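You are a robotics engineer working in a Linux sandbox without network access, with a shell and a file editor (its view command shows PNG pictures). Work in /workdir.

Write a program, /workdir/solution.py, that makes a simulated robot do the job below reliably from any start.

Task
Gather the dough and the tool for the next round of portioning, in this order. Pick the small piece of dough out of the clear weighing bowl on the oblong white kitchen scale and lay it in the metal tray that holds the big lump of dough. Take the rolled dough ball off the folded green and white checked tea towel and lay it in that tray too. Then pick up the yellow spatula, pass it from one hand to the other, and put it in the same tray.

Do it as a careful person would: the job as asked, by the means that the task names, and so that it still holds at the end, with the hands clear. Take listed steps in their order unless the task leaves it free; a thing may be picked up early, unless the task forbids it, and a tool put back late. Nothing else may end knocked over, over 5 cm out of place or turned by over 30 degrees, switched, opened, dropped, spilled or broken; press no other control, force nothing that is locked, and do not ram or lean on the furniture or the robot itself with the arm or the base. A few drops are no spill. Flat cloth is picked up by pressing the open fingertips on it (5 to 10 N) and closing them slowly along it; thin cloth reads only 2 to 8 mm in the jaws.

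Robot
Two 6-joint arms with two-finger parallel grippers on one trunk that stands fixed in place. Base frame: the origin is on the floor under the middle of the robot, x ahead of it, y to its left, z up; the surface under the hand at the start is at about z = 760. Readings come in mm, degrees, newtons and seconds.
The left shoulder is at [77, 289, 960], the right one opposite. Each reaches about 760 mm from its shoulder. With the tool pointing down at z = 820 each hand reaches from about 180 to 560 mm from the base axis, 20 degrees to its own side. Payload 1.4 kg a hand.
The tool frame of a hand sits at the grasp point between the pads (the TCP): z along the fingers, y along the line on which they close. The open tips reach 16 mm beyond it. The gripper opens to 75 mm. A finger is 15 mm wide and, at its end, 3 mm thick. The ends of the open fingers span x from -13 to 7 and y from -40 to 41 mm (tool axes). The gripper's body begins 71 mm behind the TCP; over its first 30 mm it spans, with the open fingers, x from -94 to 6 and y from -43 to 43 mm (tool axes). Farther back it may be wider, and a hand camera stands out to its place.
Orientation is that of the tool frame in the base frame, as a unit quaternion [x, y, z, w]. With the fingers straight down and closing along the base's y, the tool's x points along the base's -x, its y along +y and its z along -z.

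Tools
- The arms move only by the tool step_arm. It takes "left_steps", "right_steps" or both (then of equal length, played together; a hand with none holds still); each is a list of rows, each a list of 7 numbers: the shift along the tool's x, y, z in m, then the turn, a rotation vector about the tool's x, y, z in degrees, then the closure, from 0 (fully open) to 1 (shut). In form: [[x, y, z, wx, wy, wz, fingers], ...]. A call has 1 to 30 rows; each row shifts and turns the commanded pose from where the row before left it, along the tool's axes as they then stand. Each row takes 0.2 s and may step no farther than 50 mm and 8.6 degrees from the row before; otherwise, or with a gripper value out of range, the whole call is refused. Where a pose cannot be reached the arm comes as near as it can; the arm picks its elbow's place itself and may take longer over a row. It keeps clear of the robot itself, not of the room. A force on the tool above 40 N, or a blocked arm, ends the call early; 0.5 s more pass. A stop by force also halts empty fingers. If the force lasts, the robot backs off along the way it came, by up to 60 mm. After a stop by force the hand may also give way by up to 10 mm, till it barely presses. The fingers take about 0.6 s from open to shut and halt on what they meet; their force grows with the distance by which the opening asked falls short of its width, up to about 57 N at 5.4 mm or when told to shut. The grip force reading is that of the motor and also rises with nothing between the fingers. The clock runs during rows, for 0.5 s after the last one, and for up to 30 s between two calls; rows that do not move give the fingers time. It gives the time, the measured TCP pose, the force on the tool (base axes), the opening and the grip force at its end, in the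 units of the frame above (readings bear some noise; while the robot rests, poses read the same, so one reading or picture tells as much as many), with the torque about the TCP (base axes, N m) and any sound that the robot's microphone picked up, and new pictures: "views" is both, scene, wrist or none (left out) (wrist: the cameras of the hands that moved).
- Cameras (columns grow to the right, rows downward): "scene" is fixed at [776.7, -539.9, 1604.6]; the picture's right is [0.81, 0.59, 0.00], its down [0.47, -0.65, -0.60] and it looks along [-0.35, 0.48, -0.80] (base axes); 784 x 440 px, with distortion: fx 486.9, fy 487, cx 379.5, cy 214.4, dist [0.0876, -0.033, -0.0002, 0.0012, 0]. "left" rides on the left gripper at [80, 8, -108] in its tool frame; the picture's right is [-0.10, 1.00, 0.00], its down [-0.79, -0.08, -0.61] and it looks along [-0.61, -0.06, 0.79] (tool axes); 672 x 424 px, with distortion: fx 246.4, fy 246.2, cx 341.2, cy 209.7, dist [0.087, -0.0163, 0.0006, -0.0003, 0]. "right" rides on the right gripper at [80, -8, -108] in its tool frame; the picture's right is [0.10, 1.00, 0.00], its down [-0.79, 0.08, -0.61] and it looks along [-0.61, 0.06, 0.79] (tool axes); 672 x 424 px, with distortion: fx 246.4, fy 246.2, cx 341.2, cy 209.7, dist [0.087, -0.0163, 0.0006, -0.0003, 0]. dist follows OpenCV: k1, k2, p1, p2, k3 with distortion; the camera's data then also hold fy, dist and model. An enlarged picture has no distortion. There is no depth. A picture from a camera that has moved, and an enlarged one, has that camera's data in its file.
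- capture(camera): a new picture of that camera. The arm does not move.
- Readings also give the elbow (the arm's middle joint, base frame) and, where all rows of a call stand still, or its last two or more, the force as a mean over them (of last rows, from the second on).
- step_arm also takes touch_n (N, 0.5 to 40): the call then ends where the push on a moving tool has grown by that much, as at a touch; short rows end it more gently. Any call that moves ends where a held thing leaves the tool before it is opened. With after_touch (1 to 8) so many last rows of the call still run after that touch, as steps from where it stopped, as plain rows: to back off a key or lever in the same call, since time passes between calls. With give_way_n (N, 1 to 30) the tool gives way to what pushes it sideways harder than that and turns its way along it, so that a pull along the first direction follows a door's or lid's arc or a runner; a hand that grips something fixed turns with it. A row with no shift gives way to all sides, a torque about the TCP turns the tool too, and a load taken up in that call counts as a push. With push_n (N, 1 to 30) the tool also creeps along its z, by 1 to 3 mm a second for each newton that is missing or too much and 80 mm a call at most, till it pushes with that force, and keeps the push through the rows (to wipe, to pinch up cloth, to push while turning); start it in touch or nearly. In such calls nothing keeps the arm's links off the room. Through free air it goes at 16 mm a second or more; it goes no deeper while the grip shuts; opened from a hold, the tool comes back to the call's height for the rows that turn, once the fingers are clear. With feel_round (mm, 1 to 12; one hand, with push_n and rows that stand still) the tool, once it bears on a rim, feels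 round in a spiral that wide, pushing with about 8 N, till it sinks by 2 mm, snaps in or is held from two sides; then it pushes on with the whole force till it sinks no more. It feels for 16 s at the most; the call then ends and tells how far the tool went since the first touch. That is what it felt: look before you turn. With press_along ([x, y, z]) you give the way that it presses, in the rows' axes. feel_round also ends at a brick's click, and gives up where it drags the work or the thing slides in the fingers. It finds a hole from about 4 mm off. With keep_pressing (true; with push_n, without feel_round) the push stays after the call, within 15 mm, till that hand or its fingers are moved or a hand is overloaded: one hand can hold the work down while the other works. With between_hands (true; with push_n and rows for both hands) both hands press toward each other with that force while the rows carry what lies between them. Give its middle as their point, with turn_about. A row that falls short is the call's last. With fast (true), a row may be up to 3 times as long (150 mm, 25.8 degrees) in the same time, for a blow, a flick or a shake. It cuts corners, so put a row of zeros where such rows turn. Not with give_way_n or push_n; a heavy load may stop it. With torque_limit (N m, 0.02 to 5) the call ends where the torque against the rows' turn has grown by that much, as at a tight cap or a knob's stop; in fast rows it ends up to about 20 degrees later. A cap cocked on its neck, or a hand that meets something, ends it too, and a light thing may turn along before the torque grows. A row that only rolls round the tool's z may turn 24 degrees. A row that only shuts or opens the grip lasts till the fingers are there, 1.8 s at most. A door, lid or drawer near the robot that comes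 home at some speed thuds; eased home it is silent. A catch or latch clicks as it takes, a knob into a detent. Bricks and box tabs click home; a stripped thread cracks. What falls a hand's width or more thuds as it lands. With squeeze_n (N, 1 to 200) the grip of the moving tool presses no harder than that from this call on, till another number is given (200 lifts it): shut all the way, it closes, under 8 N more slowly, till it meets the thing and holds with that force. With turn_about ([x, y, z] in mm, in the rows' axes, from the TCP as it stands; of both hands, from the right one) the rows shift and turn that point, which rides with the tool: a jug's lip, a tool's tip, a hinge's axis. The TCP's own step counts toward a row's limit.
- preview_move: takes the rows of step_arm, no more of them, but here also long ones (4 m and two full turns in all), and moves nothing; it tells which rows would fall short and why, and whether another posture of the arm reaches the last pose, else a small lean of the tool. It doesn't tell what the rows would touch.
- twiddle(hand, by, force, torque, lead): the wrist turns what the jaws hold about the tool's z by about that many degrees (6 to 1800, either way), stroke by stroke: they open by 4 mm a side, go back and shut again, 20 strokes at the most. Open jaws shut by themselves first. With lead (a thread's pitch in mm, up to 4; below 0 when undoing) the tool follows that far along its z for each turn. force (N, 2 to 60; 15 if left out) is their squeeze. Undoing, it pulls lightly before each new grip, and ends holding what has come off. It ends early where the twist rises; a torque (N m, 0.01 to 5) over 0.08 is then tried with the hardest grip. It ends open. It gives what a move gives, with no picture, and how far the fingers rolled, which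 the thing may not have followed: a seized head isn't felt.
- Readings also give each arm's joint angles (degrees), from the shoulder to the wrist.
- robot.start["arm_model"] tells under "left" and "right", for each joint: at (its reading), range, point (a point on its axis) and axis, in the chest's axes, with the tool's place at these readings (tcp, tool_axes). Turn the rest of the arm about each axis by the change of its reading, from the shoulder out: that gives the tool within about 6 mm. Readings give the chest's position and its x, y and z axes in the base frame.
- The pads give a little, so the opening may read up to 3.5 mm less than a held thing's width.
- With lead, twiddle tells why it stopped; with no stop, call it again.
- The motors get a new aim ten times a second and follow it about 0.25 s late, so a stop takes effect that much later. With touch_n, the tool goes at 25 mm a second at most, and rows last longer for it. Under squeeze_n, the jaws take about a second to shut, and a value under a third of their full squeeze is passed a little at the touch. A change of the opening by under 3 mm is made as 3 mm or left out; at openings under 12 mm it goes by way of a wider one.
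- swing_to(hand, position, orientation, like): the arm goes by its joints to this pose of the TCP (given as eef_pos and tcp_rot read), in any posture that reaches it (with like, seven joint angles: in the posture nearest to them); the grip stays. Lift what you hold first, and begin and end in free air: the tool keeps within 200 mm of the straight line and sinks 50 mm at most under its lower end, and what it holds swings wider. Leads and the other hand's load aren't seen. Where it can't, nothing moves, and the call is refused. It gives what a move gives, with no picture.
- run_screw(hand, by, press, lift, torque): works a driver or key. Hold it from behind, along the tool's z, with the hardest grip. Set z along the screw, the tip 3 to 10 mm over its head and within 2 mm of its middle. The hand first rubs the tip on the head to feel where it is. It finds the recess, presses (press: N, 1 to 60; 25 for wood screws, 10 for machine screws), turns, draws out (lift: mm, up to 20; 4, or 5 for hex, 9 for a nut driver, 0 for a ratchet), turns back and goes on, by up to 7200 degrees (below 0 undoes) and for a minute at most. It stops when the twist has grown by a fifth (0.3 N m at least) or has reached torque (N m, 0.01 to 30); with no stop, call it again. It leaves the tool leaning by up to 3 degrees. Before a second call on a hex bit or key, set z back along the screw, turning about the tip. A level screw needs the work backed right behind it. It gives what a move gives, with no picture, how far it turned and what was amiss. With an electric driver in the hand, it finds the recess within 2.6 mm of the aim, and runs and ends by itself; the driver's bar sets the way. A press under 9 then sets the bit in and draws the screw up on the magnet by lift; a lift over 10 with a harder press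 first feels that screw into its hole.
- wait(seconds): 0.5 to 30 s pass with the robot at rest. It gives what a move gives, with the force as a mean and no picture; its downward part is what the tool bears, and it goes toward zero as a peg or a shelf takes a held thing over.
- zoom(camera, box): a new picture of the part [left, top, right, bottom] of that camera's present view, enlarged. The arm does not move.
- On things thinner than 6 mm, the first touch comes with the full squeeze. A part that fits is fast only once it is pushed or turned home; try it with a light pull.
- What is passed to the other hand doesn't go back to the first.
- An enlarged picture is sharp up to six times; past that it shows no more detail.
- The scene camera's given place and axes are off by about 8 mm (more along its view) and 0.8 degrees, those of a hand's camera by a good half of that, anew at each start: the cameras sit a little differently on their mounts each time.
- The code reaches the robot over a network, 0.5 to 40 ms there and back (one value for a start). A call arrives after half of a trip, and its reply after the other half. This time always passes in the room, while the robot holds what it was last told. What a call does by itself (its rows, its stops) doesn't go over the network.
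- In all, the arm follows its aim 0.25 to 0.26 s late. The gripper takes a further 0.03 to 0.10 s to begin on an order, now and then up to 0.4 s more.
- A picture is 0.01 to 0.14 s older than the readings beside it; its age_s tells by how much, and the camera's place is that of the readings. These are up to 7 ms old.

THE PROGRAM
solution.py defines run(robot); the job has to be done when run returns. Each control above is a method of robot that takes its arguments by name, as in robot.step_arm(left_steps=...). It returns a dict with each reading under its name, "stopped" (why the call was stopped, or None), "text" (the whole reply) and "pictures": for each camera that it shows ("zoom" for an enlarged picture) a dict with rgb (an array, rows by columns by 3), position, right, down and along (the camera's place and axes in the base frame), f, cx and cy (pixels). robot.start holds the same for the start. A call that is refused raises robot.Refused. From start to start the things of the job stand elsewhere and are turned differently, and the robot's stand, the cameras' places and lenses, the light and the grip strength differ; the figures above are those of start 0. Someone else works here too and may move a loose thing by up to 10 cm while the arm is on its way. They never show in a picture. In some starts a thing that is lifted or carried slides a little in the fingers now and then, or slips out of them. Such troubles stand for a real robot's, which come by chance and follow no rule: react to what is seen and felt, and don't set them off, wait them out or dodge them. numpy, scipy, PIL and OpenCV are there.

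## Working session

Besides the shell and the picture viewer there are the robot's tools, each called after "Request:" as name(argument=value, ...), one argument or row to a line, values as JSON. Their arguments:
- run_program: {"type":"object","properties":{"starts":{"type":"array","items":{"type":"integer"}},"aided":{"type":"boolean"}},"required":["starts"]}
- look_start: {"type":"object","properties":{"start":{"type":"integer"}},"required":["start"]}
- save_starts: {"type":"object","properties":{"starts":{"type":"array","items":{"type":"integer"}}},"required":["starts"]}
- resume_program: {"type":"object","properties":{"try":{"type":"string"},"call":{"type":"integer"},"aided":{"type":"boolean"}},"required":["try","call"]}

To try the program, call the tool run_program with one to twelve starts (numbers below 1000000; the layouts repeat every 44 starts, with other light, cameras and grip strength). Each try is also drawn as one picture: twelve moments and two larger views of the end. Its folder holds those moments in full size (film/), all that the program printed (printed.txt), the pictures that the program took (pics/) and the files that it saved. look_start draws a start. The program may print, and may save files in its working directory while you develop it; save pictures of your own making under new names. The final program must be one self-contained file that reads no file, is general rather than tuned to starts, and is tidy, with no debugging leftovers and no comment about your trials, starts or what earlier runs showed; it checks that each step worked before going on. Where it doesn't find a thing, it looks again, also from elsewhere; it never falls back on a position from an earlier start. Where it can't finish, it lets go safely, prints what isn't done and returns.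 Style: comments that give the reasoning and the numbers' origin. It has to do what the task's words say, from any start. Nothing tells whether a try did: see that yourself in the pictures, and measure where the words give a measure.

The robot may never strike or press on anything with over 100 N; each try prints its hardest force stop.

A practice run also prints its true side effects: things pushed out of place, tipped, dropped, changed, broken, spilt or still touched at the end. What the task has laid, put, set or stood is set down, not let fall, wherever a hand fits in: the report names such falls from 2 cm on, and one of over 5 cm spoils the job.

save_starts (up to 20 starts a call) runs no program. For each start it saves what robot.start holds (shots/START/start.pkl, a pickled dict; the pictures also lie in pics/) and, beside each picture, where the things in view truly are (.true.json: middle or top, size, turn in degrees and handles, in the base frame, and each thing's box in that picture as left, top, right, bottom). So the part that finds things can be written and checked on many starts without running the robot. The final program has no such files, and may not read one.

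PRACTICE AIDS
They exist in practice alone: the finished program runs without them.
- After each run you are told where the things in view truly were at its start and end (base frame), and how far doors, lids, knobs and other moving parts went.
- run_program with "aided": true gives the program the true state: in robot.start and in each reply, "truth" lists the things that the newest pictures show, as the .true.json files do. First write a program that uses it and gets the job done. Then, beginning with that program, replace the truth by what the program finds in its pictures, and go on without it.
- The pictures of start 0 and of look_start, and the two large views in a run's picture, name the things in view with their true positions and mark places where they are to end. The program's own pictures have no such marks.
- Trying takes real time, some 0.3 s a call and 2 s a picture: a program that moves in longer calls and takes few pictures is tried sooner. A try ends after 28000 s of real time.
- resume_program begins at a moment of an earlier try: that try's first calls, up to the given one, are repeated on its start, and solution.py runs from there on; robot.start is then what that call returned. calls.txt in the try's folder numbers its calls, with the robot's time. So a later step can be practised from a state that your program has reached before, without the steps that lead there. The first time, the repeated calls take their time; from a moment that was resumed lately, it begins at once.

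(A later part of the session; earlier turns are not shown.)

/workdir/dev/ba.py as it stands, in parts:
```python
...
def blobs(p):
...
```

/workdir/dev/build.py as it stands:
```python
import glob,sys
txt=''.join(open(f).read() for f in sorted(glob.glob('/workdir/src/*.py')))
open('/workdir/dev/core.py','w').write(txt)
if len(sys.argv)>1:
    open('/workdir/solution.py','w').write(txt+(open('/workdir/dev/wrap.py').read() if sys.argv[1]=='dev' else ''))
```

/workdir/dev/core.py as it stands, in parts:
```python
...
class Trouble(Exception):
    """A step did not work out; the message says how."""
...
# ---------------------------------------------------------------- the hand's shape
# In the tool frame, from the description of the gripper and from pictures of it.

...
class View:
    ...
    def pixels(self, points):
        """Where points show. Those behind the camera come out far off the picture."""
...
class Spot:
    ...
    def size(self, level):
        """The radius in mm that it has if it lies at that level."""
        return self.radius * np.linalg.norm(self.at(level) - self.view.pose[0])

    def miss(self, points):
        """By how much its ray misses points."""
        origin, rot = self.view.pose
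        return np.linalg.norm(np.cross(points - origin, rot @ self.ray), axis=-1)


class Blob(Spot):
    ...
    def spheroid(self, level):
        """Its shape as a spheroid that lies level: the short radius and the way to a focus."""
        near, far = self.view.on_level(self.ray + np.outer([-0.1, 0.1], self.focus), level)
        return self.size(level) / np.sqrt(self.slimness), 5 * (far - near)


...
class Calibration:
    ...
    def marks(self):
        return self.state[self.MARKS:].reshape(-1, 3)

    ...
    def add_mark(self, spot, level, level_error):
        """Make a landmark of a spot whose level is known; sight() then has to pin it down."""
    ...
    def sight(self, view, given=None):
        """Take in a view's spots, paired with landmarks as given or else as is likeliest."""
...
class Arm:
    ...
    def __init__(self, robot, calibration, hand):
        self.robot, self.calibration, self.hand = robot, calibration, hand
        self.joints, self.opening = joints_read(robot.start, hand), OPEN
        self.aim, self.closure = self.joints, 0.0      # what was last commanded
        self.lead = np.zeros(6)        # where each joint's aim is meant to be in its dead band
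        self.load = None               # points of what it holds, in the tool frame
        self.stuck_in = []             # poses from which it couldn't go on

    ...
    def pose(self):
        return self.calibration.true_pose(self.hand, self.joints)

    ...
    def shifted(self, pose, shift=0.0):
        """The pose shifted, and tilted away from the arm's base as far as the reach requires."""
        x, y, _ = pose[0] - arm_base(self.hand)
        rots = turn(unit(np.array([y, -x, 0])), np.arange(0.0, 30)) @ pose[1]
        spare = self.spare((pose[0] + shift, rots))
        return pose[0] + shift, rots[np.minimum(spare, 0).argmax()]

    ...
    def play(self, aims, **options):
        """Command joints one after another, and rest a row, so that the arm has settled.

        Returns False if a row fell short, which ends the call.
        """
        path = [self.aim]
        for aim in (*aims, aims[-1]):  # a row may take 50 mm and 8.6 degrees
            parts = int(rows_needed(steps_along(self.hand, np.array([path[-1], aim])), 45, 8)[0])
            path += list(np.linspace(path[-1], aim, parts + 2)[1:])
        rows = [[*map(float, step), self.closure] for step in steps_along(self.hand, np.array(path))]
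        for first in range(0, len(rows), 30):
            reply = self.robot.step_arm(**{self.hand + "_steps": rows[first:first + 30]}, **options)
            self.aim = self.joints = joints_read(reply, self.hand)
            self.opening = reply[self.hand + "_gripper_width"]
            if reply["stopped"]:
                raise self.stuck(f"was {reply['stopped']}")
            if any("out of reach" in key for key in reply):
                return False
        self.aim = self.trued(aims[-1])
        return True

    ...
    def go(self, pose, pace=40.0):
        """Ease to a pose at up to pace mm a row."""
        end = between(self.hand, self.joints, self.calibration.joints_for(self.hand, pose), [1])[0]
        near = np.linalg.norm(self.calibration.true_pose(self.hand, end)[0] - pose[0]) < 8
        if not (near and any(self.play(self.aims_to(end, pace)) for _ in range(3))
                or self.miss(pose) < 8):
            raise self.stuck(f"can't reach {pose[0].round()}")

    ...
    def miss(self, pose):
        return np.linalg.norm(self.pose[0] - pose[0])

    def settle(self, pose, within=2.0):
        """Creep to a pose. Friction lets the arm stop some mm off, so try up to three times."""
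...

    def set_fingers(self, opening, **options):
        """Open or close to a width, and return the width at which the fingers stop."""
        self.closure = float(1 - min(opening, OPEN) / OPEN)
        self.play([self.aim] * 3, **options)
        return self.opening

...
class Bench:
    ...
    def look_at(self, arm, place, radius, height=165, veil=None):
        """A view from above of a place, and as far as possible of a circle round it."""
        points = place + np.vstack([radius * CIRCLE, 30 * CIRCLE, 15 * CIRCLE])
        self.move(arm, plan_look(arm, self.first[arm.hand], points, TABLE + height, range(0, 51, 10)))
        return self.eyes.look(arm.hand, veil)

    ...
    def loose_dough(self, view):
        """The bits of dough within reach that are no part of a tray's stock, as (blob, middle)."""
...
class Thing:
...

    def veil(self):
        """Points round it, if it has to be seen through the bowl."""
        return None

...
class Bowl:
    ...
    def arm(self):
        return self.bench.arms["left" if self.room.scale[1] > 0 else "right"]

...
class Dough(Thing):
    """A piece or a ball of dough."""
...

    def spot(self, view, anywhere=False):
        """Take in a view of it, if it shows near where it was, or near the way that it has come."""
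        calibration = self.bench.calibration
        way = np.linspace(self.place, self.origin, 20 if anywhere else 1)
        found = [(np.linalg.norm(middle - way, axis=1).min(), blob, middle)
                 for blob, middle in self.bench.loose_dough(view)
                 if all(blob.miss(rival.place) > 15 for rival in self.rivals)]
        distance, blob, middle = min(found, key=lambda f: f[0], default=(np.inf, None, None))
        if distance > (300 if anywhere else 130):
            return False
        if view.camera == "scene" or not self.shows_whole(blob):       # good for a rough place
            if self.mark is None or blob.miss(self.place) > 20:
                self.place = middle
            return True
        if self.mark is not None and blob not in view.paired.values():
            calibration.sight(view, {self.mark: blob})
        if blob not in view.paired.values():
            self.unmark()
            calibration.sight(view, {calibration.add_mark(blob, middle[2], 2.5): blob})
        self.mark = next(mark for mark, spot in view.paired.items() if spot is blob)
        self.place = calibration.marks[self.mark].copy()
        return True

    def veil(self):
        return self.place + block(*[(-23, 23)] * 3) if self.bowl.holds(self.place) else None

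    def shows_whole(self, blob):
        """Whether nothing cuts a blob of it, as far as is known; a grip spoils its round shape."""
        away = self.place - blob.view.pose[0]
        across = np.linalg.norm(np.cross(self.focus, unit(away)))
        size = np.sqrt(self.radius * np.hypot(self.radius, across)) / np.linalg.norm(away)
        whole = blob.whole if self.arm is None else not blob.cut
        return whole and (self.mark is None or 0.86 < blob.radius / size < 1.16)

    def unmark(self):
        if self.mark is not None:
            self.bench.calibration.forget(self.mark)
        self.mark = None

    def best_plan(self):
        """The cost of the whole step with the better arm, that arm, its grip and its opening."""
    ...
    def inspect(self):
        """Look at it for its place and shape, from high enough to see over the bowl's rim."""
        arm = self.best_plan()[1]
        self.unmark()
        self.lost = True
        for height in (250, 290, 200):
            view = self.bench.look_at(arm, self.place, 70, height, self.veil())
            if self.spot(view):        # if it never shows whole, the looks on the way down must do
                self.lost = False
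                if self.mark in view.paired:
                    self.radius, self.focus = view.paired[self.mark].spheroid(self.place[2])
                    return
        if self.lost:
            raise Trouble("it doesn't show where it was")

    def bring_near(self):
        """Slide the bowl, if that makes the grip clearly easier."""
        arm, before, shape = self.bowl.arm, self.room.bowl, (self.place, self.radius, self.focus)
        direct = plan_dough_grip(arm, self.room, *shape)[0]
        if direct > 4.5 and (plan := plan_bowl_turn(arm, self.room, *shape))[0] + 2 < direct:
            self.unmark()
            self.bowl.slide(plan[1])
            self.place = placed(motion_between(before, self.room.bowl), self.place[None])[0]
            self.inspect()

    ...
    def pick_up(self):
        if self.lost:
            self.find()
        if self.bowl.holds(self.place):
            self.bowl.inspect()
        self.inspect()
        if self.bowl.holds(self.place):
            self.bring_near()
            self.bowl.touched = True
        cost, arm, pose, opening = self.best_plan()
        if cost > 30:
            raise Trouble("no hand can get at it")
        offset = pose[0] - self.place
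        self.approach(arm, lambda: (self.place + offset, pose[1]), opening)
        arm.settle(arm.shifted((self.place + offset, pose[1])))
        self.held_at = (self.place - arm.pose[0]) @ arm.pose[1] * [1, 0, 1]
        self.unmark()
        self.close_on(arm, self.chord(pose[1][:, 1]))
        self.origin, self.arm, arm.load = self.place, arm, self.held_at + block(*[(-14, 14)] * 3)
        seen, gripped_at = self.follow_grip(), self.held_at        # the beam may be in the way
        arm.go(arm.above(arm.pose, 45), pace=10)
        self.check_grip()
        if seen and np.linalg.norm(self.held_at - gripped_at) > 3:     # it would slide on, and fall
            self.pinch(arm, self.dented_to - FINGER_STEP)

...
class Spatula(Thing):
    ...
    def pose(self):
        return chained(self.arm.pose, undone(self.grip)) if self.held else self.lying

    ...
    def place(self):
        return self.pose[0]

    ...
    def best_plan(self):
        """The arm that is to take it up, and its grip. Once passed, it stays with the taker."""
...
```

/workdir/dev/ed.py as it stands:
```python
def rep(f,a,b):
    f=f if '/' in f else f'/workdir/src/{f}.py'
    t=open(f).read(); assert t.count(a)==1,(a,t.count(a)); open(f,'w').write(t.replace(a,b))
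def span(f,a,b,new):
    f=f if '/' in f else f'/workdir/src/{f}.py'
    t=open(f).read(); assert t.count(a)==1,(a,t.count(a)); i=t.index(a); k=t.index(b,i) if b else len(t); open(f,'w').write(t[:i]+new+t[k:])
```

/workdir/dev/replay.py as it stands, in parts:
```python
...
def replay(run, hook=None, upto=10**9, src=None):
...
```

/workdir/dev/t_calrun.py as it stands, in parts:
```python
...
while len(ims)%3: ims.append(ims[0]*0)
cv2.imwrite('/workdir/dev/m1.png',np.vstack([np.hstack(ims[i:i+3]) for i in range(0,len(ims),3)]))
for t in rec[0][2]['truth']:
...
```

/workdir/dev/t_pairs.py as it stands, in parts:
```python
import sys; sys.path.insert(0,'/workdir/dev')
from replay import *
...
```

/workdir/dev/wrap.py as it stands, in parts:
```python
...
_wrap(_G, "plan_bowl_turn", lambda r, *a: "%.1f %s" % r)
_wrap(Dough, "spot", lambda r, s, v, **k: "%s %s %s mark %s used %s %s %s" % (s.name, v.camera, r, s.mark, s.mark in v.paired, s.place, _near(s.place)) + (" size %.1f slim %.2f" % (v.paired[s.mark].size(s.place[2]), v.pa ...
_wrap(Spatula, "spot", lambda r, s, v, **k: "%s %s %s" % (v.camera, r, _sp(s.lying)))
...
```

```bash
cd /workdir; cat > dev/t_view.py <<'EOF'
# t_view.py RUN upto n1 n2 ...: overlay of hidden/dough masks for Dough.spot's views, cropped round the place
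import sys; sys.path.insert(0,'/workdir/dev')
from replay import *
import cv2
np.set_printoptions(precision=1,suppress=True,linewidth=190)
run=sys.argv[1]; ns=[int(x) for x in sys.argv[2:]]; N=[0]; ims=[]
def hook(n,rec,G):
    N[0]=n
    if 'B' in G and not G.get('_w'):
        G['_w']=1; D=G['Dough']; s0=D.spot
        def spot(s,v,**k):
            n=N[0]+1; p=v.pixels(s.place).astype(int)
            if n in ns:
                im=rec[n][2]['pictures'][v.camera]['rgb'][...,::-1].copy()
                im=cv2.copyMakeBorder(im,90,90,90,90,cv2.BORDER_CONSTANT); S=2.5
                def crop(a): return cv2.resize(a[p[1]+10:p[1]+170,p[0]+10:p[0]+170],None,fx=S,fy=S,interpolation=cv2.INTER_NEAREST)
                c=crop(im)
                for m,col in ((v.hidden,(0,0,255)),(v.dough,(255,0,0))):
                    cs,_=cv2.findContours(crop(np.pad(m,90).astype('u1')),cv2.RETR_LIST,cv2.CHAIN_APPROX_NONE); cv2.drawContours(c,cs,-1,col,1)
                cv2.putText(c,str(n),(3,15),0,0.5,(0,255,255)); ims.append(c)
                print(n,[(m,round(b.size(m[2]),1),round(b.slimness,2),'cut' if b.cut else '','whole' if b.whole else '') for b,m in s.bench.loose_dough(v) if np.linalg.norm(m-s.place)<50])
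            return s0(s,v,**k)
        D.spot=spot
G,rec=replay(run,hook,max(ns)+1)
while len(ims)%4 and len(ims)>4: ims.append(ims[0]*0)
cv2.imwrite('/workdir/dev/m1.png',np.vstack([np.hstack(ims[i:i+4]) for i in range(0,len(ims),4)]))
EOF
timeout 500 python dev/t_view.py 047_start78 71 74 77 81 84 87 124 148
```

```text
the piece of dough: the right arm was stopped in row 5 (right hand): the held thing left the tool; the commanded pose is now the measured one
71 [(array([ 164.6, -434. ,  785.5]), np.float64(15.0), np.float64(1.1), 'cut', '')]
74 [(array([ 165.3, -434.3,  785.5]), np.float64(15.5), np.float64(1.1), 'cut', '')]
77 [(array([ 164.1, -433.6,  785.5]), np.float64(15.1), np.float64(1.08), 'cut', '')]
81 [(array([ 174.1, -435.6,  785.5]), np.float64(8.5), np.float64(1.98), 'cut', '')]
84 [(array([ 175. , -436. ,  785.5]), np.float64(9.0), np.float64(1.95), 'cut', '')]
87 []
the dough ball: the right arm was stopped in row 7 (right hand): the held thing left the tool; the commanded pose is now the measured one
the dough ball: it isn't in the right hand any more
124 [(array([ 175.8, -435.8,  785.5]), np.float64(12.4), np.float64(1.27), 'cut', '')]
the dough ball: the right arm was stopped in row 2 (right hand): the held thing left the tool; the commanded pose is now the measured one
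148 [(array([ 170.2, -442.7,  785.5]), np.float64(14.4), np.float64(1.66), 'cut', '')]
```

View /workdir/dev/m1.png

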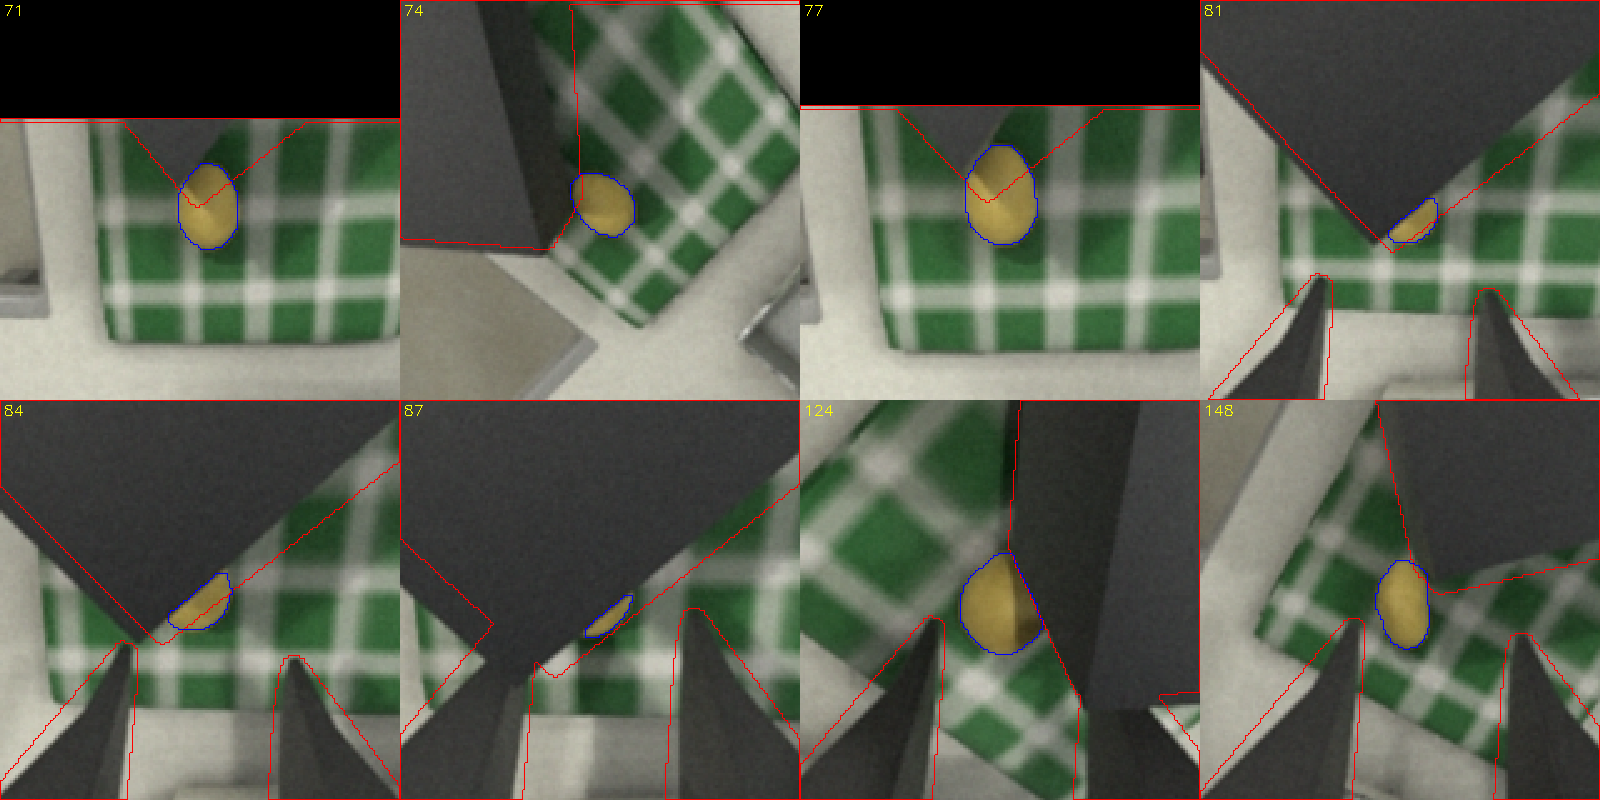

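```bash
cd /workdir/dev; cat > /tmp/e3.py <<'EOF'
from ed import *
span('i_job','''    def spot(self, view, anywhere=False):
        """Take in a view of it''','''    def veil(self):
        return self.place + block''','''    def spot(self, view, anywhere=False):
        """Take in its blob and return it, if it shows near where it was or the way it has come."""
        way = np.linspace(self.place, self.origin, 20 if anywhere else 1)
        found = [(np.linalg.norm(middle - way, axis=1).min(), blob, middle)
                 for blob, middle in self.bench.loose_dough(view)
                 if all(blob.miss(rival.place) > 15 for rival in self.rivals)]
        distance, blob, middle = min(found, key=lambda f: f[0], default=(np.inf, None, None))
        if distance > (300 if anywhere else 130):
            return None
        if view.camera != "scene" and self.shows_whole(blob):
            self.pin(blob, middle[2])
        elif self.mark is None or blob.miss(self.place) > 20:          # good for a rough place
            self.place = middle
        return blob

    def pin(self, blob, level):
        """Place it as a landmark, so that its place and the hand's errors improve together."""
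        calibration, view = self.bench.calibration, blob.view
        if self.mark is not None and blob not in view.paired.values():
            calibration.sight(view, {self.mark: blob})
        if blob not in view.paired.values():
            self.unmark()
            calibration.sight(view, {calibration.add_mark(blob, level, 2.5): blob})
        self.mark = next(mark for mark, spot in view.paired.items() if spot is blob)
        self.place = calibration.marks[self.mark].copy()

''')
span('i_job','''        arm = self.best_plan()[1]
        self.unmark()
''','    def bring_near','''        arm, blobs = self.best_plan()[1], []
        self.unmark()
        for height in (250, 290, 200):
            view = self.bench.look_at(arm, self.place, 70, height, self.veil())
            blobs += filter(None, [self.spot(view)])
            if self.mark is not None:
                break
        if not blobs:
            self.lost = True
            raise Trouble("it doesn't show where it was")
        if self.mark is None:          # something always seems to cut it, so the biggest must do
            blobs.sort(key=lambda blob: blob.size(self.place[2]))
            self.pin(blobs[-1], self.place[2])
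        self.radius, self.focus = blobs[-1].spheroid(self.place[2])

''')
rep('i_job','''        arm.settle(arm.shifted((self.place + offset, pose[1])))
''','''        arm.settle(arm.shifted((self.place + offset, pose[1])))
        arm.free_tips()
''')
rep('f_move','''            self.opening = reply[self.hand + "_gripper_width"]
''','''            self.opening = reply[self.hand + "_gripper_width"]
            self.borne = reply[self.hand + "_force"][2]
''')
rep('f_move','''        self.load = None               # points of what it holds, in the tool frame
''','''        self.borne = 0.0               # the upward force on the tool
        self.load = None               # points of what it holds, in the tool frame
''')
rep('f_move','''    def set_fingers(self, opening, **options):
''','''    def free_tips(self):
        """After a descent, rise until the tips bear on nothing, where they would drag.

        In free air, friction reads as up to 4 N after a descent, and about 1 N after a rise.
        """
        for friction in (4.5, 2.0, 2.0, 2.0):
            if self.borne < friction:
                break
            self.go(self.shifted(self.pose, 2.5 * Z), pace=8)

    def set_fingers(self, opening, **options):
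''')
rep('/workdir/dev/wrap.py','''(s.name, v.camera, r, s.mark,''','''(s.name, v.camera, bool(r), s.mark,''')
EOF
PYTHONPATH=. python /tmp/e3.py; cd ..; python dev/build.py dev; grep -v "capture\|plan_dough_place\|grip inf\|(moved)\|look (\|fit " runs/047_start93/log.txt | grep -B22 -A3 "withdraw" | head -40 | cut -c1-200
```

```text
[150]    step r 4 rows -> [241.5 155.9 887.6] F [-2.9 -8.7 -2. ] w 36.0 gf 0.0 
[152] fitted right [249.2 192.7 762.8] yaw -14.0 x.z -0.01 y.z -0.00 err [-5.8  3.7 -0.2] true yaw -15.0 change [-1.  -2.4 -0.6] [-0.2  0.3  0.2] (0.0s)
[152] spot right True [249.2 192.7 762.8] yaw -14.0 x.z -0.01 y.z -0.00 err [-5.8  3.7 -0.2] true yaw -15.0 (0.0s)
[153]    step r 11 rows -> [246.6 169.5 842.5] F [-1.7 -6.7 -0.3] w 36.0 gf 0.0 
[153] go       miss [-0.6 -0.6  0.9] (0.0s)
[155] fitted right [249.7 192.5 762.5] yaw -13.8 x.z -0.01 y.z -0.01 err [-5.3  3.5 -0.5] true yaw -15.0 change [-0.5  0.  -0.3] [-0.1  0.   0.2] (0.0s)
[155] spot right True [249.7 192.5 762.5] yaw -13.8 x.z -0.01 y.z -0.01 err [-5.3  3.5 -0.5] true yaw -15.0 (0.0s)
[156]    step r 10 rows -> [251.9 179.9 803.7] F [-2.1 -6.5  0.9] w 36.0 gf 0.1 
[156] go       miss [ 0.5 -0.6 -1. ] (0.0s)
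[158] fitted right [253.5 191.5 760.7] yaw -14.7 x.z -0.01 y.z -0.01 err [-1.5  2.5 -2.3] true yaw -15.0 change [-3.9  0.1 -1.8] [-0.1  0.4 -0.9] (0.0s)
[158] spot right True [253.5 191.5 760.7] yaw -14.7 x.z -0.01 y.z -0.01 err [-1.5  2.5 -2.3] true yaw -15.0 (0.0s)
[159]    step r 14 rows -> [256.6 186.7 782.7] F [-2.8 -4.   3. ] w 36.0 gf 0.5  right hand out of reach, approached as far as the arm can: row 10 (row 10: the arm would meet the robot's body; short b
[160]    step r 7 rows -> [256.6 186.7 782.6] F [-1.3 -4.5  1.7] w 36.0 gf 0.1  right hand out of reach, approached as far as the arm can: row 1 (row 1: the arm would meet the robot's body; short by 6
[161]    step r 7 rows -> [256.6 186.7 782.6] F [-2.7 -4.2  2.7] w 36.0 gf 0.5  right hand out of reach, approached as far as the arm can: row 1 (row 1: the arm would meet the robot's body; short by 6
[162]    step r 4 rows -> [256.6 186.7 782.6] F [-3.  -5.4  3. ] w 36.0 gf 0.6 
[163]    step r 8 rows -> [254.5 187.5 802.6] F [ 2.1  3.7 -0.3] w 36.0 gf 0.0 
[163] go       miss [ 3.   0.6 -4.4] (0.0s)
[164]    step r 30 rows -> [ 254.  -452.5 1003.7] F [ 4.7 -0.9  1.9] w 36.0 gf 0.0 
[165]    step r 9 rows -> [ 219.6 -461.7 1017.3] F [ 2.2 -0.8  0.5] w 36.0 gf 0.1 
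[165] go       miss [-3.7  1.6 -2.9] (0.0s)
[165] travel right [ 223. -463. 1020.] tilt 0 q [-45.   2.  93.  86.   0.   1.] miss [-3.7  1.6 -2.9] (0.0s)
[166]    step r 4 rows -> [ 218.8 -460.6 1017.6] F [ 1.   0.4 -1. ] w 75.2 gf 0.0 
[166] withdraw  (0.1s)
[167] spot scene True [247.8 190.7 763.4] yaw -14.3 x.z -0.00 y.z 0.00 err [-7.2  1.7  0.4] true yaw -15.0 (0.1s)
[167] plan_pass right give [-4.5  1.3 14.3] take [43.  -0.  -7.5] meet [450. -60. 930.] (0.8s)
[168]    step r 30 rows -> [ 417.4 -185.4  944.8] F [-2.8 -1.4  0.4] w 75.2 gf 0.1 
--
[214] travel left [493.6 339.8 818.9] tilt 14 q [ -3.  63.  49.  76.  12. -41.] miss [-0.9  0.  -0.8] (0.1s)
[216]    step l 4 rows -> [500.5 335.3 816.4] F [-0.8 -0.5  0.8] w 10.0 gf 32.3 
[218] fitted left [526.6 315.3 807.5] yaw -39.8 x.z 0.05 y.z -0.00 err [-4.4 10.3  3.5] true yaw -45.0 change [ 0.   2.  -1.3] [ 0.4  3.1 -1.6] (0.1s)
[218] follow_grip True grip [42.2 -2.9 -8.4] [10.2  2.9 56. ] (0.2s)
[219]    step l 13 rows -> [510.1 336.2 781. ] F [-0.5 -0.9  2.6] w 10.0 gf 33.0 
[219] go       miss [-2.4  0.3  3.5] (0.0s)
[220]    step l 5 rows -> [510.2 336.2 781.9] F [ 6.3 -1.1  0.3] w 10.0 gf 33.2 
[220] go       miss [-2.   0.1  4.8] (0.0s)
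[221]    step l 5 rows -> [510.2 336.6 781.1] F [-8.  -0.6  2.9] w 10.0 gf 32.7 
[221] go       miss [-2.1  0.4  3.4] (0.0s)
[221] settle left miss [-2.1  0.4  3.4] rot [ 0.2  0.8 -0.1] (0.0s)
[222]    step l 4 rows -> [509.1 335.8 781.9] F [ 0.4  0.1 -0.8] w 24.0 gf 0.0 
[223]    step l 8 rows -> [511.5 333.9 799.3] F [-0.4 -0.5 -2. ] w 24.0 gf 0.1 
```

Request:
run_program(
  starts=[78,122,104,127,166,148,171,210],
  aided=true,
)

```text
start 78: the program ran to its end; ended at 355 s after 185 calls; force stops 0; side effects: none; picture: runs/048_start78/film.png
truly, at the start (base frame, mm): dough piece middle [288.0, -692.0, 812.0]; work tray top [443.0, -487.0, 763.0], turned -131.0 degrees; dough ball middle [177.0, -431.0, 786.0]; spatula middle [232.0, -179.0, 763.0], turned -48.0 degrees; work tray middle [443.0, -487.0, 774.0], turned -131.0 degrees; folded tea towel middle [177.0, -396.0, 768.0], turned -135.0 degrees; dough piece middle [439.0, -504.0, 773.0]; dough piece middle [480.0, -440.0, 770.0]; scale zero button middle [215.0, -609.0, 787.0], slid to -0.0 (shut 0.0, open 2.0); dough piece middle [432.0, -539.0, 771.0]; scale power button middle [302.0, -622.0, 787.0], slid to -0.0 (shut 0.0, open 2.0); dough piece middle [457.0, -528.0, 772.0]; dough ball middle [545.0, -337.0, 774.0]; dough piece middle [448.0, -577.0, 770.0]; dough ball middle [538.0, -259.0, 773.0]; dough piece middle [470.0, -562.0, 771.0]
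truly, at the end (base frame, mm): dough piece middle [333.0, -477.0, 771.0]; work tray top [444.0, -487.0, 763.0], turned -131.0 degrees; dough ball middle [494.0, -386.0, 773.0]; spatula middle [410.0, -429.0, 766.0], turned 61.0 degrees; work tray middle [444.0, -487.0, 774.0], turned -131.0 degrees; folded tea towel middle [177.0, -395.0, 768.0], turned -135.0 degrees; scale zero button middle [215.0, -609.0, 787.0], slid to -0.0 (shut 0.0, open 2.0); scale power button middle [302.0, -622.0, 787.0], slid to -0.0 (shut 0.0, open 2.0); weighing bowl middle [246.0, -706.0, 833.0], turned 172.0 degrees; dough piece middle [439.0, -505.0, 773.0]; kitchen scale middle [248.0, -677.0, 780.0], turned 171.0 degrees; dough piece middle [433.0, -539.0, 771.0]; dough piece middle [457.0, -528.0, 772.0]; dough piece middle [448.0, -577.0, 770.0]; dough piece middle [481.0, -440.0, 770.0]; dough piece middle [470.0, -563.0, 771.0]
truly, parts that move: scale zero button slides from 0 (shut) to 2 (open) mm: -0 at the start, -0 to -0 on the way, -0 at the end; scale power button slides from 0 (shut) to 2 (open) mm: -0 at the start, -0 to -0 on the way, -0 at the end; round scale tare button slides from 0 (shut) to 2 (open) mm: -0 at the start, -0 to -0 on the way, -0 at the end; round scale power button slides from 0 (shut) to 2 (open) mm: -0 at the start, -0 to -0 on the way, -0 at the end
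the piece of dough: the right arm was stopped in row 3 (right hand): the held thing left the tool; the commanded pose is now the measured one

start 122: the program ran to its end; ended at 373 s after 207 calls; force stops 0; side effects: none; picture: runs/048_start122/film.png
truly, at the start (base frame, mm): dough piece middle [288.0, -692.0, 812.0]; work tray top [443.0, -487.0, 763.0], turned -131.0 degrees; dough ball middle [177.0, -431.0, 786.0]; spatula middle [232.0, -179.0, 763.0], turned -48.0 degrees; work tray middle [443.0, -487.0, 774.0], turned -131.0 degrees; dough piece middle [438.0, -505.0, 773.0]; dough piece middle [432.0, -539.0, 771.0]; folded tea towel middle [177.0, -396.0, 768.0], turned -135.0 degrees; dough piece middle [480.0, -440.0, 770.0]; dough piece middle [457.0, -528.0, 772.0]; scale power button middle [302.0, -622.0, 787.0], slid to -0.0 (shut 0.0, open 2.0); dough piece middle [447.0, -577.0, 770.0]; scale zero button middle [215.0, -609.0, 787.0], slid to -0.0 (shut 0.0, open 2.0); dough piece middle [470.0, -563.0, 771.0]; dough lump middle [551.0, -490.0, 780.0]; dough ball middle [545.0, -337.0, 774.0]
truly, at the end (base frame, mm): dough piece middle [372.0, -540.0, 771.0]; work tray top [443.0, -487.0, 763.0], turned -131.0 degrees; dough ball middle [385.0, -490.0, 773.0]; spatula middle [364.0, -434.0, 766.0], turned 48.0 degrees; work tray middle [443.0, -487.0, 774.0], turned -131.0 degrees; folded tea towel middle [176.0, -396.0, 768.0], turned -135.0 degrees; scale zero button middle [215.0, -609.0, 787.0], slid to -0.0 (shut 0.0, open 2.0); scale power button middle [302.0, -622.0, 787.0], slid to -0.0 (shut 0.0, open 2.0); weighing bowl middle [243.0, -706.0, 833.0], turned 171.0 degrees; kitchen scale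 middle [248.0, -677.0, 780.0], turned 171.0 degrees; dough piece middle [438.0, -505.0, 773.0]; dough piece middle [432.0, -539.0, 771.0]; dough piece middle [457.0, -528.0, 772.0]; dough piece middle [447.0, -577.0, 770.0]; dough piece middle [480.0, -440.0, 770.0]; dough piece middle [470.0, -563.0, 771.0]
truly, parts that move: scale power button slides from 0 (shut) to 2 (open) mm: -0 at the start, -0 to -0 on the way, -0 at the end; scale zero button slides from 0 (shut) to 2 (open) mm: -0 at the start, -0 to -0 on the way, -0 at the end; round scale power button slides from 0 (shut) to 2 (open) mm: -0 at the start, -0 to -0 on the way, -0 at the end; round scale tare button slides from 0 (shut) to 2 (open) mm: -0 at the start, -0 to -0 on the way, -0 at the end
the dough ball: it isn't in the right hand any more

start 104: the program ran to its end; ended at 376 s after 204 calls; force stops 0; side effects: none; picture: runs/048_start104/film.png
truly, at the start (base frame, mm): dough piece middle [253.0, -727.0, 812.0]; work tray top [408.0, -522.0, 763.0], turned -131.0 degrees; dough ball middle [142.0, -467.0, 786.0]; spatula middle [231.0, -135.0, 763.0], turned -88.0 degrees; work tray middle [408.0, -522.0, 774.0], turned -131.0 degrees; folded tea towel middle [142.0, -431.0, 768.0], turned -135.0 degrees; dough piece middle [445.0, -475.0, 770.0]; dough ball middle [503.0, -294.0, 773.0]; dough piece middle [403.0, -540.0, 773.0]; dough ball middle [510.0, -372.0, 774.0]; dough piece middle [397.0, -574.0, 771.0]; dough ball middle [535.0, -330.0, 774.0]; dough piece middle [422.0, -563.0, 772.0]; dough ball middle [545.0, -402.0, 773.0]; dough ball middle [567.0, -358.0, 772.0]; dough lump middle [516.0, -525.0, 780.0]
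truly, at the end (base frame, mm): dough piece middle [340.0, -570.0, 772.0]; work tray top [408.0, -523.0, 763.0], turned -131.0 degrees; dough ball middle [457.0, -422.0, 773.0]; spatula middle [352.0, -450.0, 766.0], turned 47.0 degrees; work tray middle [408.0, -523.0, 774.0], turned -131.0 degrees; folded tea towel middle [142.0, -430.0, 768.0], turned -135.0 degrees; scale zero button middle [180.0, -644.0, 787.0], slid to -0.0 (shut 0.0, open 2.0); scale power button middle [267.0, -658.0, 787.0], slid to -0.0 (shut 0.0, open 2.0); dough piece middle [403.0, -540.0, 773.0]; dough piece middle [397.0, -574.0, 771.0]; dough piece middle [422.0, -563.0, 772.0]; dough piece middle [445.0, -475.0, 770.0]; weighing bowl middle [210.0, -742.0, 833.0], turned 172.0 degrees; dough piece middle [412.0, -613.0, 770.0]; kitchen scale middle [212.0, -713.0, 780.0], turned 171.0 degrees; dough piece middle [435.0, -598.0, 771.0]
truly, parts that move: scale zero button slides from 0 (shut) to 2 (open) mm: -0 at the start, -0 to -0 on the way, -0 at the end; scale power button slides from 0 (shut) to 2 (open) mm: -0 at the start, -0 to -0 on the way, -0 at the end; round scale tare button slides from 0 (shut) to 2 (open) mm: -0 at the start, -0 to -0 on the way, -0 at the end; round scale power button slides from 0 (shut) to 2 (open) mm: -0 at the start, -0 to -0 on the way, -0 at the end
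the piece of dough: it isn't in the right hand any more

start 127: the program ran to its end; ended at 339 s after 180 calls; force stops 0; side effects: none; picture: runs/048_start127/film.png
truly, at the start (base frame, mm): dough piece middle [288.0, -692.0, 812.0]; work tray top [443.0, -487.0, 763.0], turned -131.0 degrees; dough ball middle [177.0, -431.0, 786.0]; spatula middle [310.0, -154.0, 763.0], turned -45.0 degrees; work tray middle [443.0, -487.0, 774.0], turned -131.0 degrees; folded tea towel middle [177.0, -396.0, 768.0], turned -135.0 degrees; scale zero button middle [215.0, -609.0, 787.0], slid to -0.0 (shut 0.0, open 2.0); dough piece middle [438.0, -505.0, 773.0]; scale power button middle [302.0, -622.0, 787.0], slid to -0.0 (shut 0.0, open 2.0); dough piece middle [432.0, -539.0, 771.0]; dough piece middle [480.0, -440.0, 770.0]; dough piece middle [457.0, -528.0, 772.0]; dough piece middle [447.0, -577.0, 770.0]; dough piece middle [470.0, -563.0, 771.0]; weighing bowl middle [243.0, -707.0, 833.0], turned 171.0 degrees; kitchen scale middle [248.0, -677.0, 780.0], turned 171.0 degrees
truly, at the end (base frame, mm): dough piece middle [376.0, -545.0, 771.0]; work tray top [443.0, -487.0, 763.0], turned -131.0 degrees; dough ball middle [482.0, -383.0, 773.0]; spatula middle [366.0, -434.0, 766.0], turned 47.0 degrees; work tray middle [443.0, -487.0, 774.0], turned -131.0 degrees; folded tea towel middle [176.0, -396.0, 768.0], turned -135.0 degrees; scale zero button middle [215.0, -609.0, 787.0], slid to -0.0 (shut 0.0, open 2.0); scale power button middle [302.0, -622.0, 787.0], slid to -0.0 (shut 0.0, open 2.0); weighing bowl middle [243.0, -710.0, 833.0], turned 170.0 degrees; kitchen scale middle [248.0, -677.0, 780.0], turned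 171.0 degrees; dough piece middle [438.0, -505.0, 773.0]; dough piece middle [432.0, -539.0, 771.0]; dough piece middle [457.0, -528.0, 772.0]; dough piece middle [448.0, -577.0, 770.0]; dough piece middle [480.0, -440.0, 770.0]; dough piece middle [470.0, -563.0, 771.0]
truly, parts that move: scale zero button slides from 0 (shut) to 2 (open) mm: -0 at the start, -0 to -0 on the way, -0 at the end; scale power button slides from 0 (shut) to 2 (open) mm: -0 at the start, -0 to -0 on the way, -0 at the end; round scale tare button slides from 0 (shut) to 2 (open) mm: -0 at the start, -0 to -0 on the way, -0 at the end; round scale power button slides from 0 (shut) to 2 (open) mm: -0 at the start, -0 to -0 on the way, -0 at the end

start 166: the program ran to its end; ended at 361 s after 194 calls; force stops 0; side effects: none; picture: runs/048_start166/film.png
truly, at the start (base frame, mm): dough piece middle [288.0, -692.0, 812.0]; work tray top [443.0, -487.0, 763.0], turned -131.0 degrees; dough ball middle [177.0, -431.0, 786.0]; spatula middle [232.0, -179.0, 763.0], turned -48.0 degrees; work tray middle [443.0, -487.0, 774.0], turned -131.0 degrees; folded tea towel middle [177.0, -396.0, 768.0], turned -135.0 degrees; dough piece middle [480.0, -440.0, 770.0]; dough piece middle [439.0, -504.0, 773.0]; dough ball middle [538.0, -259.0, 773.0]; dough ball middle [545.0, -337.0, 774.0]; dough piece middle [432.0, -539.0, 771.0]; dough piece middle [457.0, -528.0, 772.0]; dough ball middle [570.0, -295.0, 774.0]; scale zero button middle [215.0, -609.0, 787.0], slid to -0.0 (shut 0.0, open 2.0); scale power button middle [302.0, -622.0, 787.0], slid to -0.0 (shut 0.0, open 2.0); dough ball middle [580.0, -367.0, 773.0]
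truly, at the end (base frame, mm): dough piece middle [367.0, -540.0, 771.0]; work tray top [443.0, -487.0, 763.0], turned -131.0 degrees; dough ball middle [479.0, -385.0, 774.0]; spatula middle [370.0, -432.0, 766.0], turned 47.0 degrees; work tray middle [443.0, -487.0, 774.0], turned -131.0 degrees; folded tea towel middle [177.0, -396.0, 768.0], turned -135.0 degrees; scale zero button middle [215.0, -609.0, 787.0], slid to -0.0 (shut 0.0, open 2.0); scale power button middle [302.0, -622.0, 787.0], slid to -0.0 (shut 0.0, open 2.0); weighing bowl middle [243.0, -708.0, 833.0], turned 171.0 degrees; kitchen scale middle [248.0, -677.0, 780.0], turned 171.0 degrees; dough piece middle [439.0, -505.0, 773.0]; dough piece middle [432.0, -539.0, 771.0]; dough piece middle [457.0, -528.0, 772.0]; dough piece middle [448.0, -577.0, 770.0]; dough piece middle [480.0, -440.0, 770.0]; dough piece middle [470.0, -562.0, 771.0]
truly, parts that move: scale zero button slides from 0 (shut) to 2 (open) mm: -0 at the start, -0 to -0 on the way, -0 at the end; scale power button slides from 0 (shut) to 2 (open) mm: -0 at the start, -0 to -0 on the way, -0 at the end; round scale tare button slides from 0 (shut) to 2 (open) mm: -0 at the start, -0 to -0 on the way, -0 at the end; round scale power button slides from 0 (shut) to 2 (open) mm: -0 at the start, -0 to -0 on the way, -0 at the end

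start 148: the program ran to its end; ended at 394 s after 193 calls; force stops 0; side effects: none; picture: runs/048_start148/film.png
truly, at the start (base frame, mm): dough piece middle [253.0, -727.0, 812.0]; work tray top [408.0, -522.0, 763.0], turned -131.0 degrees; dough ball middle [142.0, -467.0, 786.0]; spatula middle [231.0, -135.0, 763.0], turned -88.0 degrees; work tray middle [408.0, -522.0, 774.0], turned -131.0 degrees; folded tea towel middle [142.0, -431.0, 768.0], turned -135.0 degrees; dough ball middle [503.0, -294.0, 773.0]; dough ball middle [510.0, -372.0, 774.0]; dough piece middle [445.0, -475.0, 770.0]; dough ball middle [535.0, -330.0, 774.0]; dough piece middle [403.0, -540.0, 773.0]; dough ball middle [545.0, -402.0, 773.0]; dough ball middle [570.0, -294.0, 772.0]; dough ball middle [567.0, -358.0, 772.0]; dough piece middle [397.0, -574.0, 771.0]; dough piece middle [422.0, -563.0, 772.0]
truly, at the end (base frame, mm): dough piece middle [280.0, -512.0, 771.0]; work tray top [409.0, -523.0, 763.0], turned -131.0 degrees; dough ball middle [354.0, -601.0, 773.0]; spatula middle [364.0, -466.0, 766.0], turned 65.0 degrees; work tray middle [409.0, -523.0, 774.0], turned -131.0 degrees; folded tea towel middle [142.0, -431.0, 768.0], turned -135.0 degrees; scale zero button middle [180.0, -644.0, 787.0], slid to -0.0 (shut 0.0, open 2.0); scale power button middle [267.0, -658.0, 787.0], slid to -0.0 (shut 0.0, open 2.0); dough piece middle [403.0, -540.0, 773.0]; dough piece middle [397.0, -574.0, 771.0]; dough piece middle [422.0, -563.0, 772.0]; dough piece middle [445.0, -475.0, 770.0]; weighing bowl middle [207.0, -744.0, 833.0], turned 170.0 degrees; kitchen scale middle [212.0, -713.0, 780.0], turned 171.0 degrees; dough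 piece middle [413.0, -613.0, 770.0]; dough piece middle [435.0, -598.0, 771.0]
truly, parts that move: scale zero button slides from 0 (shut) to 2 (open) mm: -0 at the start, -0 to -0 on the way, -0 at the end; scale power button slides from 0 (shut) to 2 (open) mm: -0 at the start, -0 to -0 on the way, -0 at the end; round scale tare button slides from 0 (shut) to 2 (open) mm: -0 at the start, -0 to -0 on the way, -0 at the end; round scale power button slides from 0 (shut) to 2 (open) mm: -0 at the start, -0 to -0 on the way, -0 at the end
the piece of dough: the right arm was stopped in row 4 (right hand): the held thing left the tool; the commanded pose is now the measured one
the spatula: it has been moved

start 171: the program ran to its end; ended at 369 s after 201 calls; force stops 0; side effects: none; picture: runs/048_start171/film.png
truly, at the start (base frame, mm): dough piece middle [288.0, -692.0, 812.0]; work tray top [443.0, -487.0, 763.0], turned -131.0 degrees; dough ball middle [177.0, -431.0, 786.0]; spatula middle [310.0, -154.0, 763.0], turned -45.0 degrees; work tray middle [443.0, -487.0, 774.0], turned -131.0 degrees; folded tea towel middle [177.0, -396.0, 768.0], turned -135.0 degrees; dough piece middle [480.0, -440.0, 770.0]; dough piece middle [439.0, -504.0, 773.0]; dough ball middle [538.0, -259.0, 773.0]; dough ball middle [545.0, -337.0, 774.0]; dough piece middle [432.0, -539.0, 771.0]; dough piece middle [457.0, -528.0, 772.0]; dough ball middle [570.0, -295.0, 774.0]; dough ball middle [580.0, -367.0, 773.0]; scale zero button middle [215.0, -609.0, 787.0], slid to -0.0 (shut 0.0, open 2.0); scale power button middle [302.0, -622.0, 787.0], slid to -0.0 (shut 0.0, open 2.0)
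truly, at the end (base frame, mm): dough piece middle [320.0, -487.0, 771.0]; work tray top [443.0, -487.0, 763.0], turned -131.0 degrees; dough ball middle [355.0, -439.0, 773.0]; spatula middle [408.0, -432.0, 766.0], turned 62.0 degrees; work tray middle [443.0, -487.0, 774.0], turned -131.0 degrees; folded tea towel middle [176.0, -394.0, 768.0], turned -135.0 degrees; scale zero button middle [215.0, -609.0, 787.0], slid to -0.0 (shut 0.0, open 2.0); scale power button middle [302.0, -622.0, 787.0], slid to -0.0 (shut 0.0, open 2.0); weighing bowl middle [245.0, -703.0, 833.0], turned 173.0 degrees; kitchen scale middle [248.0, -677.0, 780.0], turned 171.0 degrees; dough piece middle [438.0, -504.0, 773.0]; dough piece middle [432.0, -539.0, 771.0]; dough piece middle [457.0, -528.0, 772.0]; dough piece middle [447.0, -577.0, 770.0]; dough piece middle [480.0, -440.0, 770.0]; dough piece middle [470.0, -562.0, 771.0]
truly, parts that move: scale zero button slides from 0 (shut) to 2 (open) mm: -0 at the start, -0 to -0 on the way, -0 at the end; scale power button slides from 0 (shut) to 2 (open) mm: -0 at the start, -0 to -0 on the way, -0 at the end; round scale tare button slides from 0 (shut) to 2 (open) mm: -0 at the start, -0 to -0 on the way, -0 at the end; round scale power button slides from 0 (shut) to 2 (open) mm: -0 at the start, -0 to -0 on the way, -0 at the end
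the dough ball: it isn't in the right hand any more

start 210: the program ran to its end; ended at 435 s after 232 calls; force stops 0; side effects: none; picture: runs/048_start210/film.png
truly, at the start (base frame, mm): dough piece middle [288.0, -692.0, 812.0]; work tray top [443.0, -487.0, 763.0], turned -131.0 degrees; dough ball middle [177.0, -431.0, 786.0]; spatula middle [232.0, -179.0, 763.0], turned -48.0 degrees; work tray middle [443.0, -487.0, 774.0], turned -131.0 degrees; folded tea towel middle [177.0, -396.0, 768.0], turned -135.0 degrees; dough piece middle [438.0, -505.0, 773.0]; dough piece middle [480.0, -440.0, 770.0]; dough piece middle [432.0, -539.0, 771.0]; dough piece middle [457.0, -528.0, 772.0]; scale zero button middle [215.0, -609.0, 787.0], slid to -0.0 (shut 0.0, open 2.0); scale power button middle [302.0, -622.0, 787.0], slid to -0.0 (shut 0.0, open 2.0); dough piece middle [447.0, -577.0, 770.0]; dough piece middle [470.0, -563.0, 771.0]; dough ball middle [545.0, -337.0, 774.0]; dough lump middle [551.0, -490.0, 780.0]
truly, at the end (base frame, mm): dough piece middle [460.0, -621.0, 771.0]; work tray top [444.0, -487.0, 763.0], turned -131.0 degrees; dough ball middle [326.0, -503.0, 775.0]; spatula middle [407.0, -456.0, 766.0], turned 61.0 degrees; work tray middle [444.0, -487.0, 774.0], turned -131.0 degrees; folded tea towel middle [177.0, -396.0, 768.0], turned -135.0 degrees; scale zero button middle [215.0, -609.0, 787.0], slid to -0.0 (shut 0.0, open 2.0); scale power button middle [302.0, -622.0, 787.0], slid to -0.0 (shut 0.0, open 2.0); weighing bowl middle [243.0, -708.0, 833.0], turned 170.0 degrees; kitchen scale middle [248.0, -677.0, 780.0], turned 171.0 degrees; dough piece middle [439.0, -505.0, 773.0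]; dough piece middle [432.0, -539.0, 771.0]; dough piece middle [457.0, -528.0, 772.0]; dough piece middle [448.0, -577.0, 770.0]; dough piece middle [480.0, -440.0, 770.0]; dough piece middle [470.0, -563.0, 771.0]
truly, parts that move: scale zero button slides from 0 (shut) to 2 (open) mm: -0 at the start, -0 to -0 on the way, -0 at the end; scale power button slides from 0 (shut) to 2 (open) mm: -0 at the start, -0 to -0 on the way, -0 at the end; round scale tare button slides from 0 (shut) to 2 (open) mm: -0 at the start, -0 to -0 on the way, -0 at the end; round scale power button slides from 0 (shut) to 2 (open) mm: -0 at the start, -0 to -0 on the way, -0 at the end
the dough ball: it isn't in the right hand any more
the spatula: the right hand doesn't see it
```

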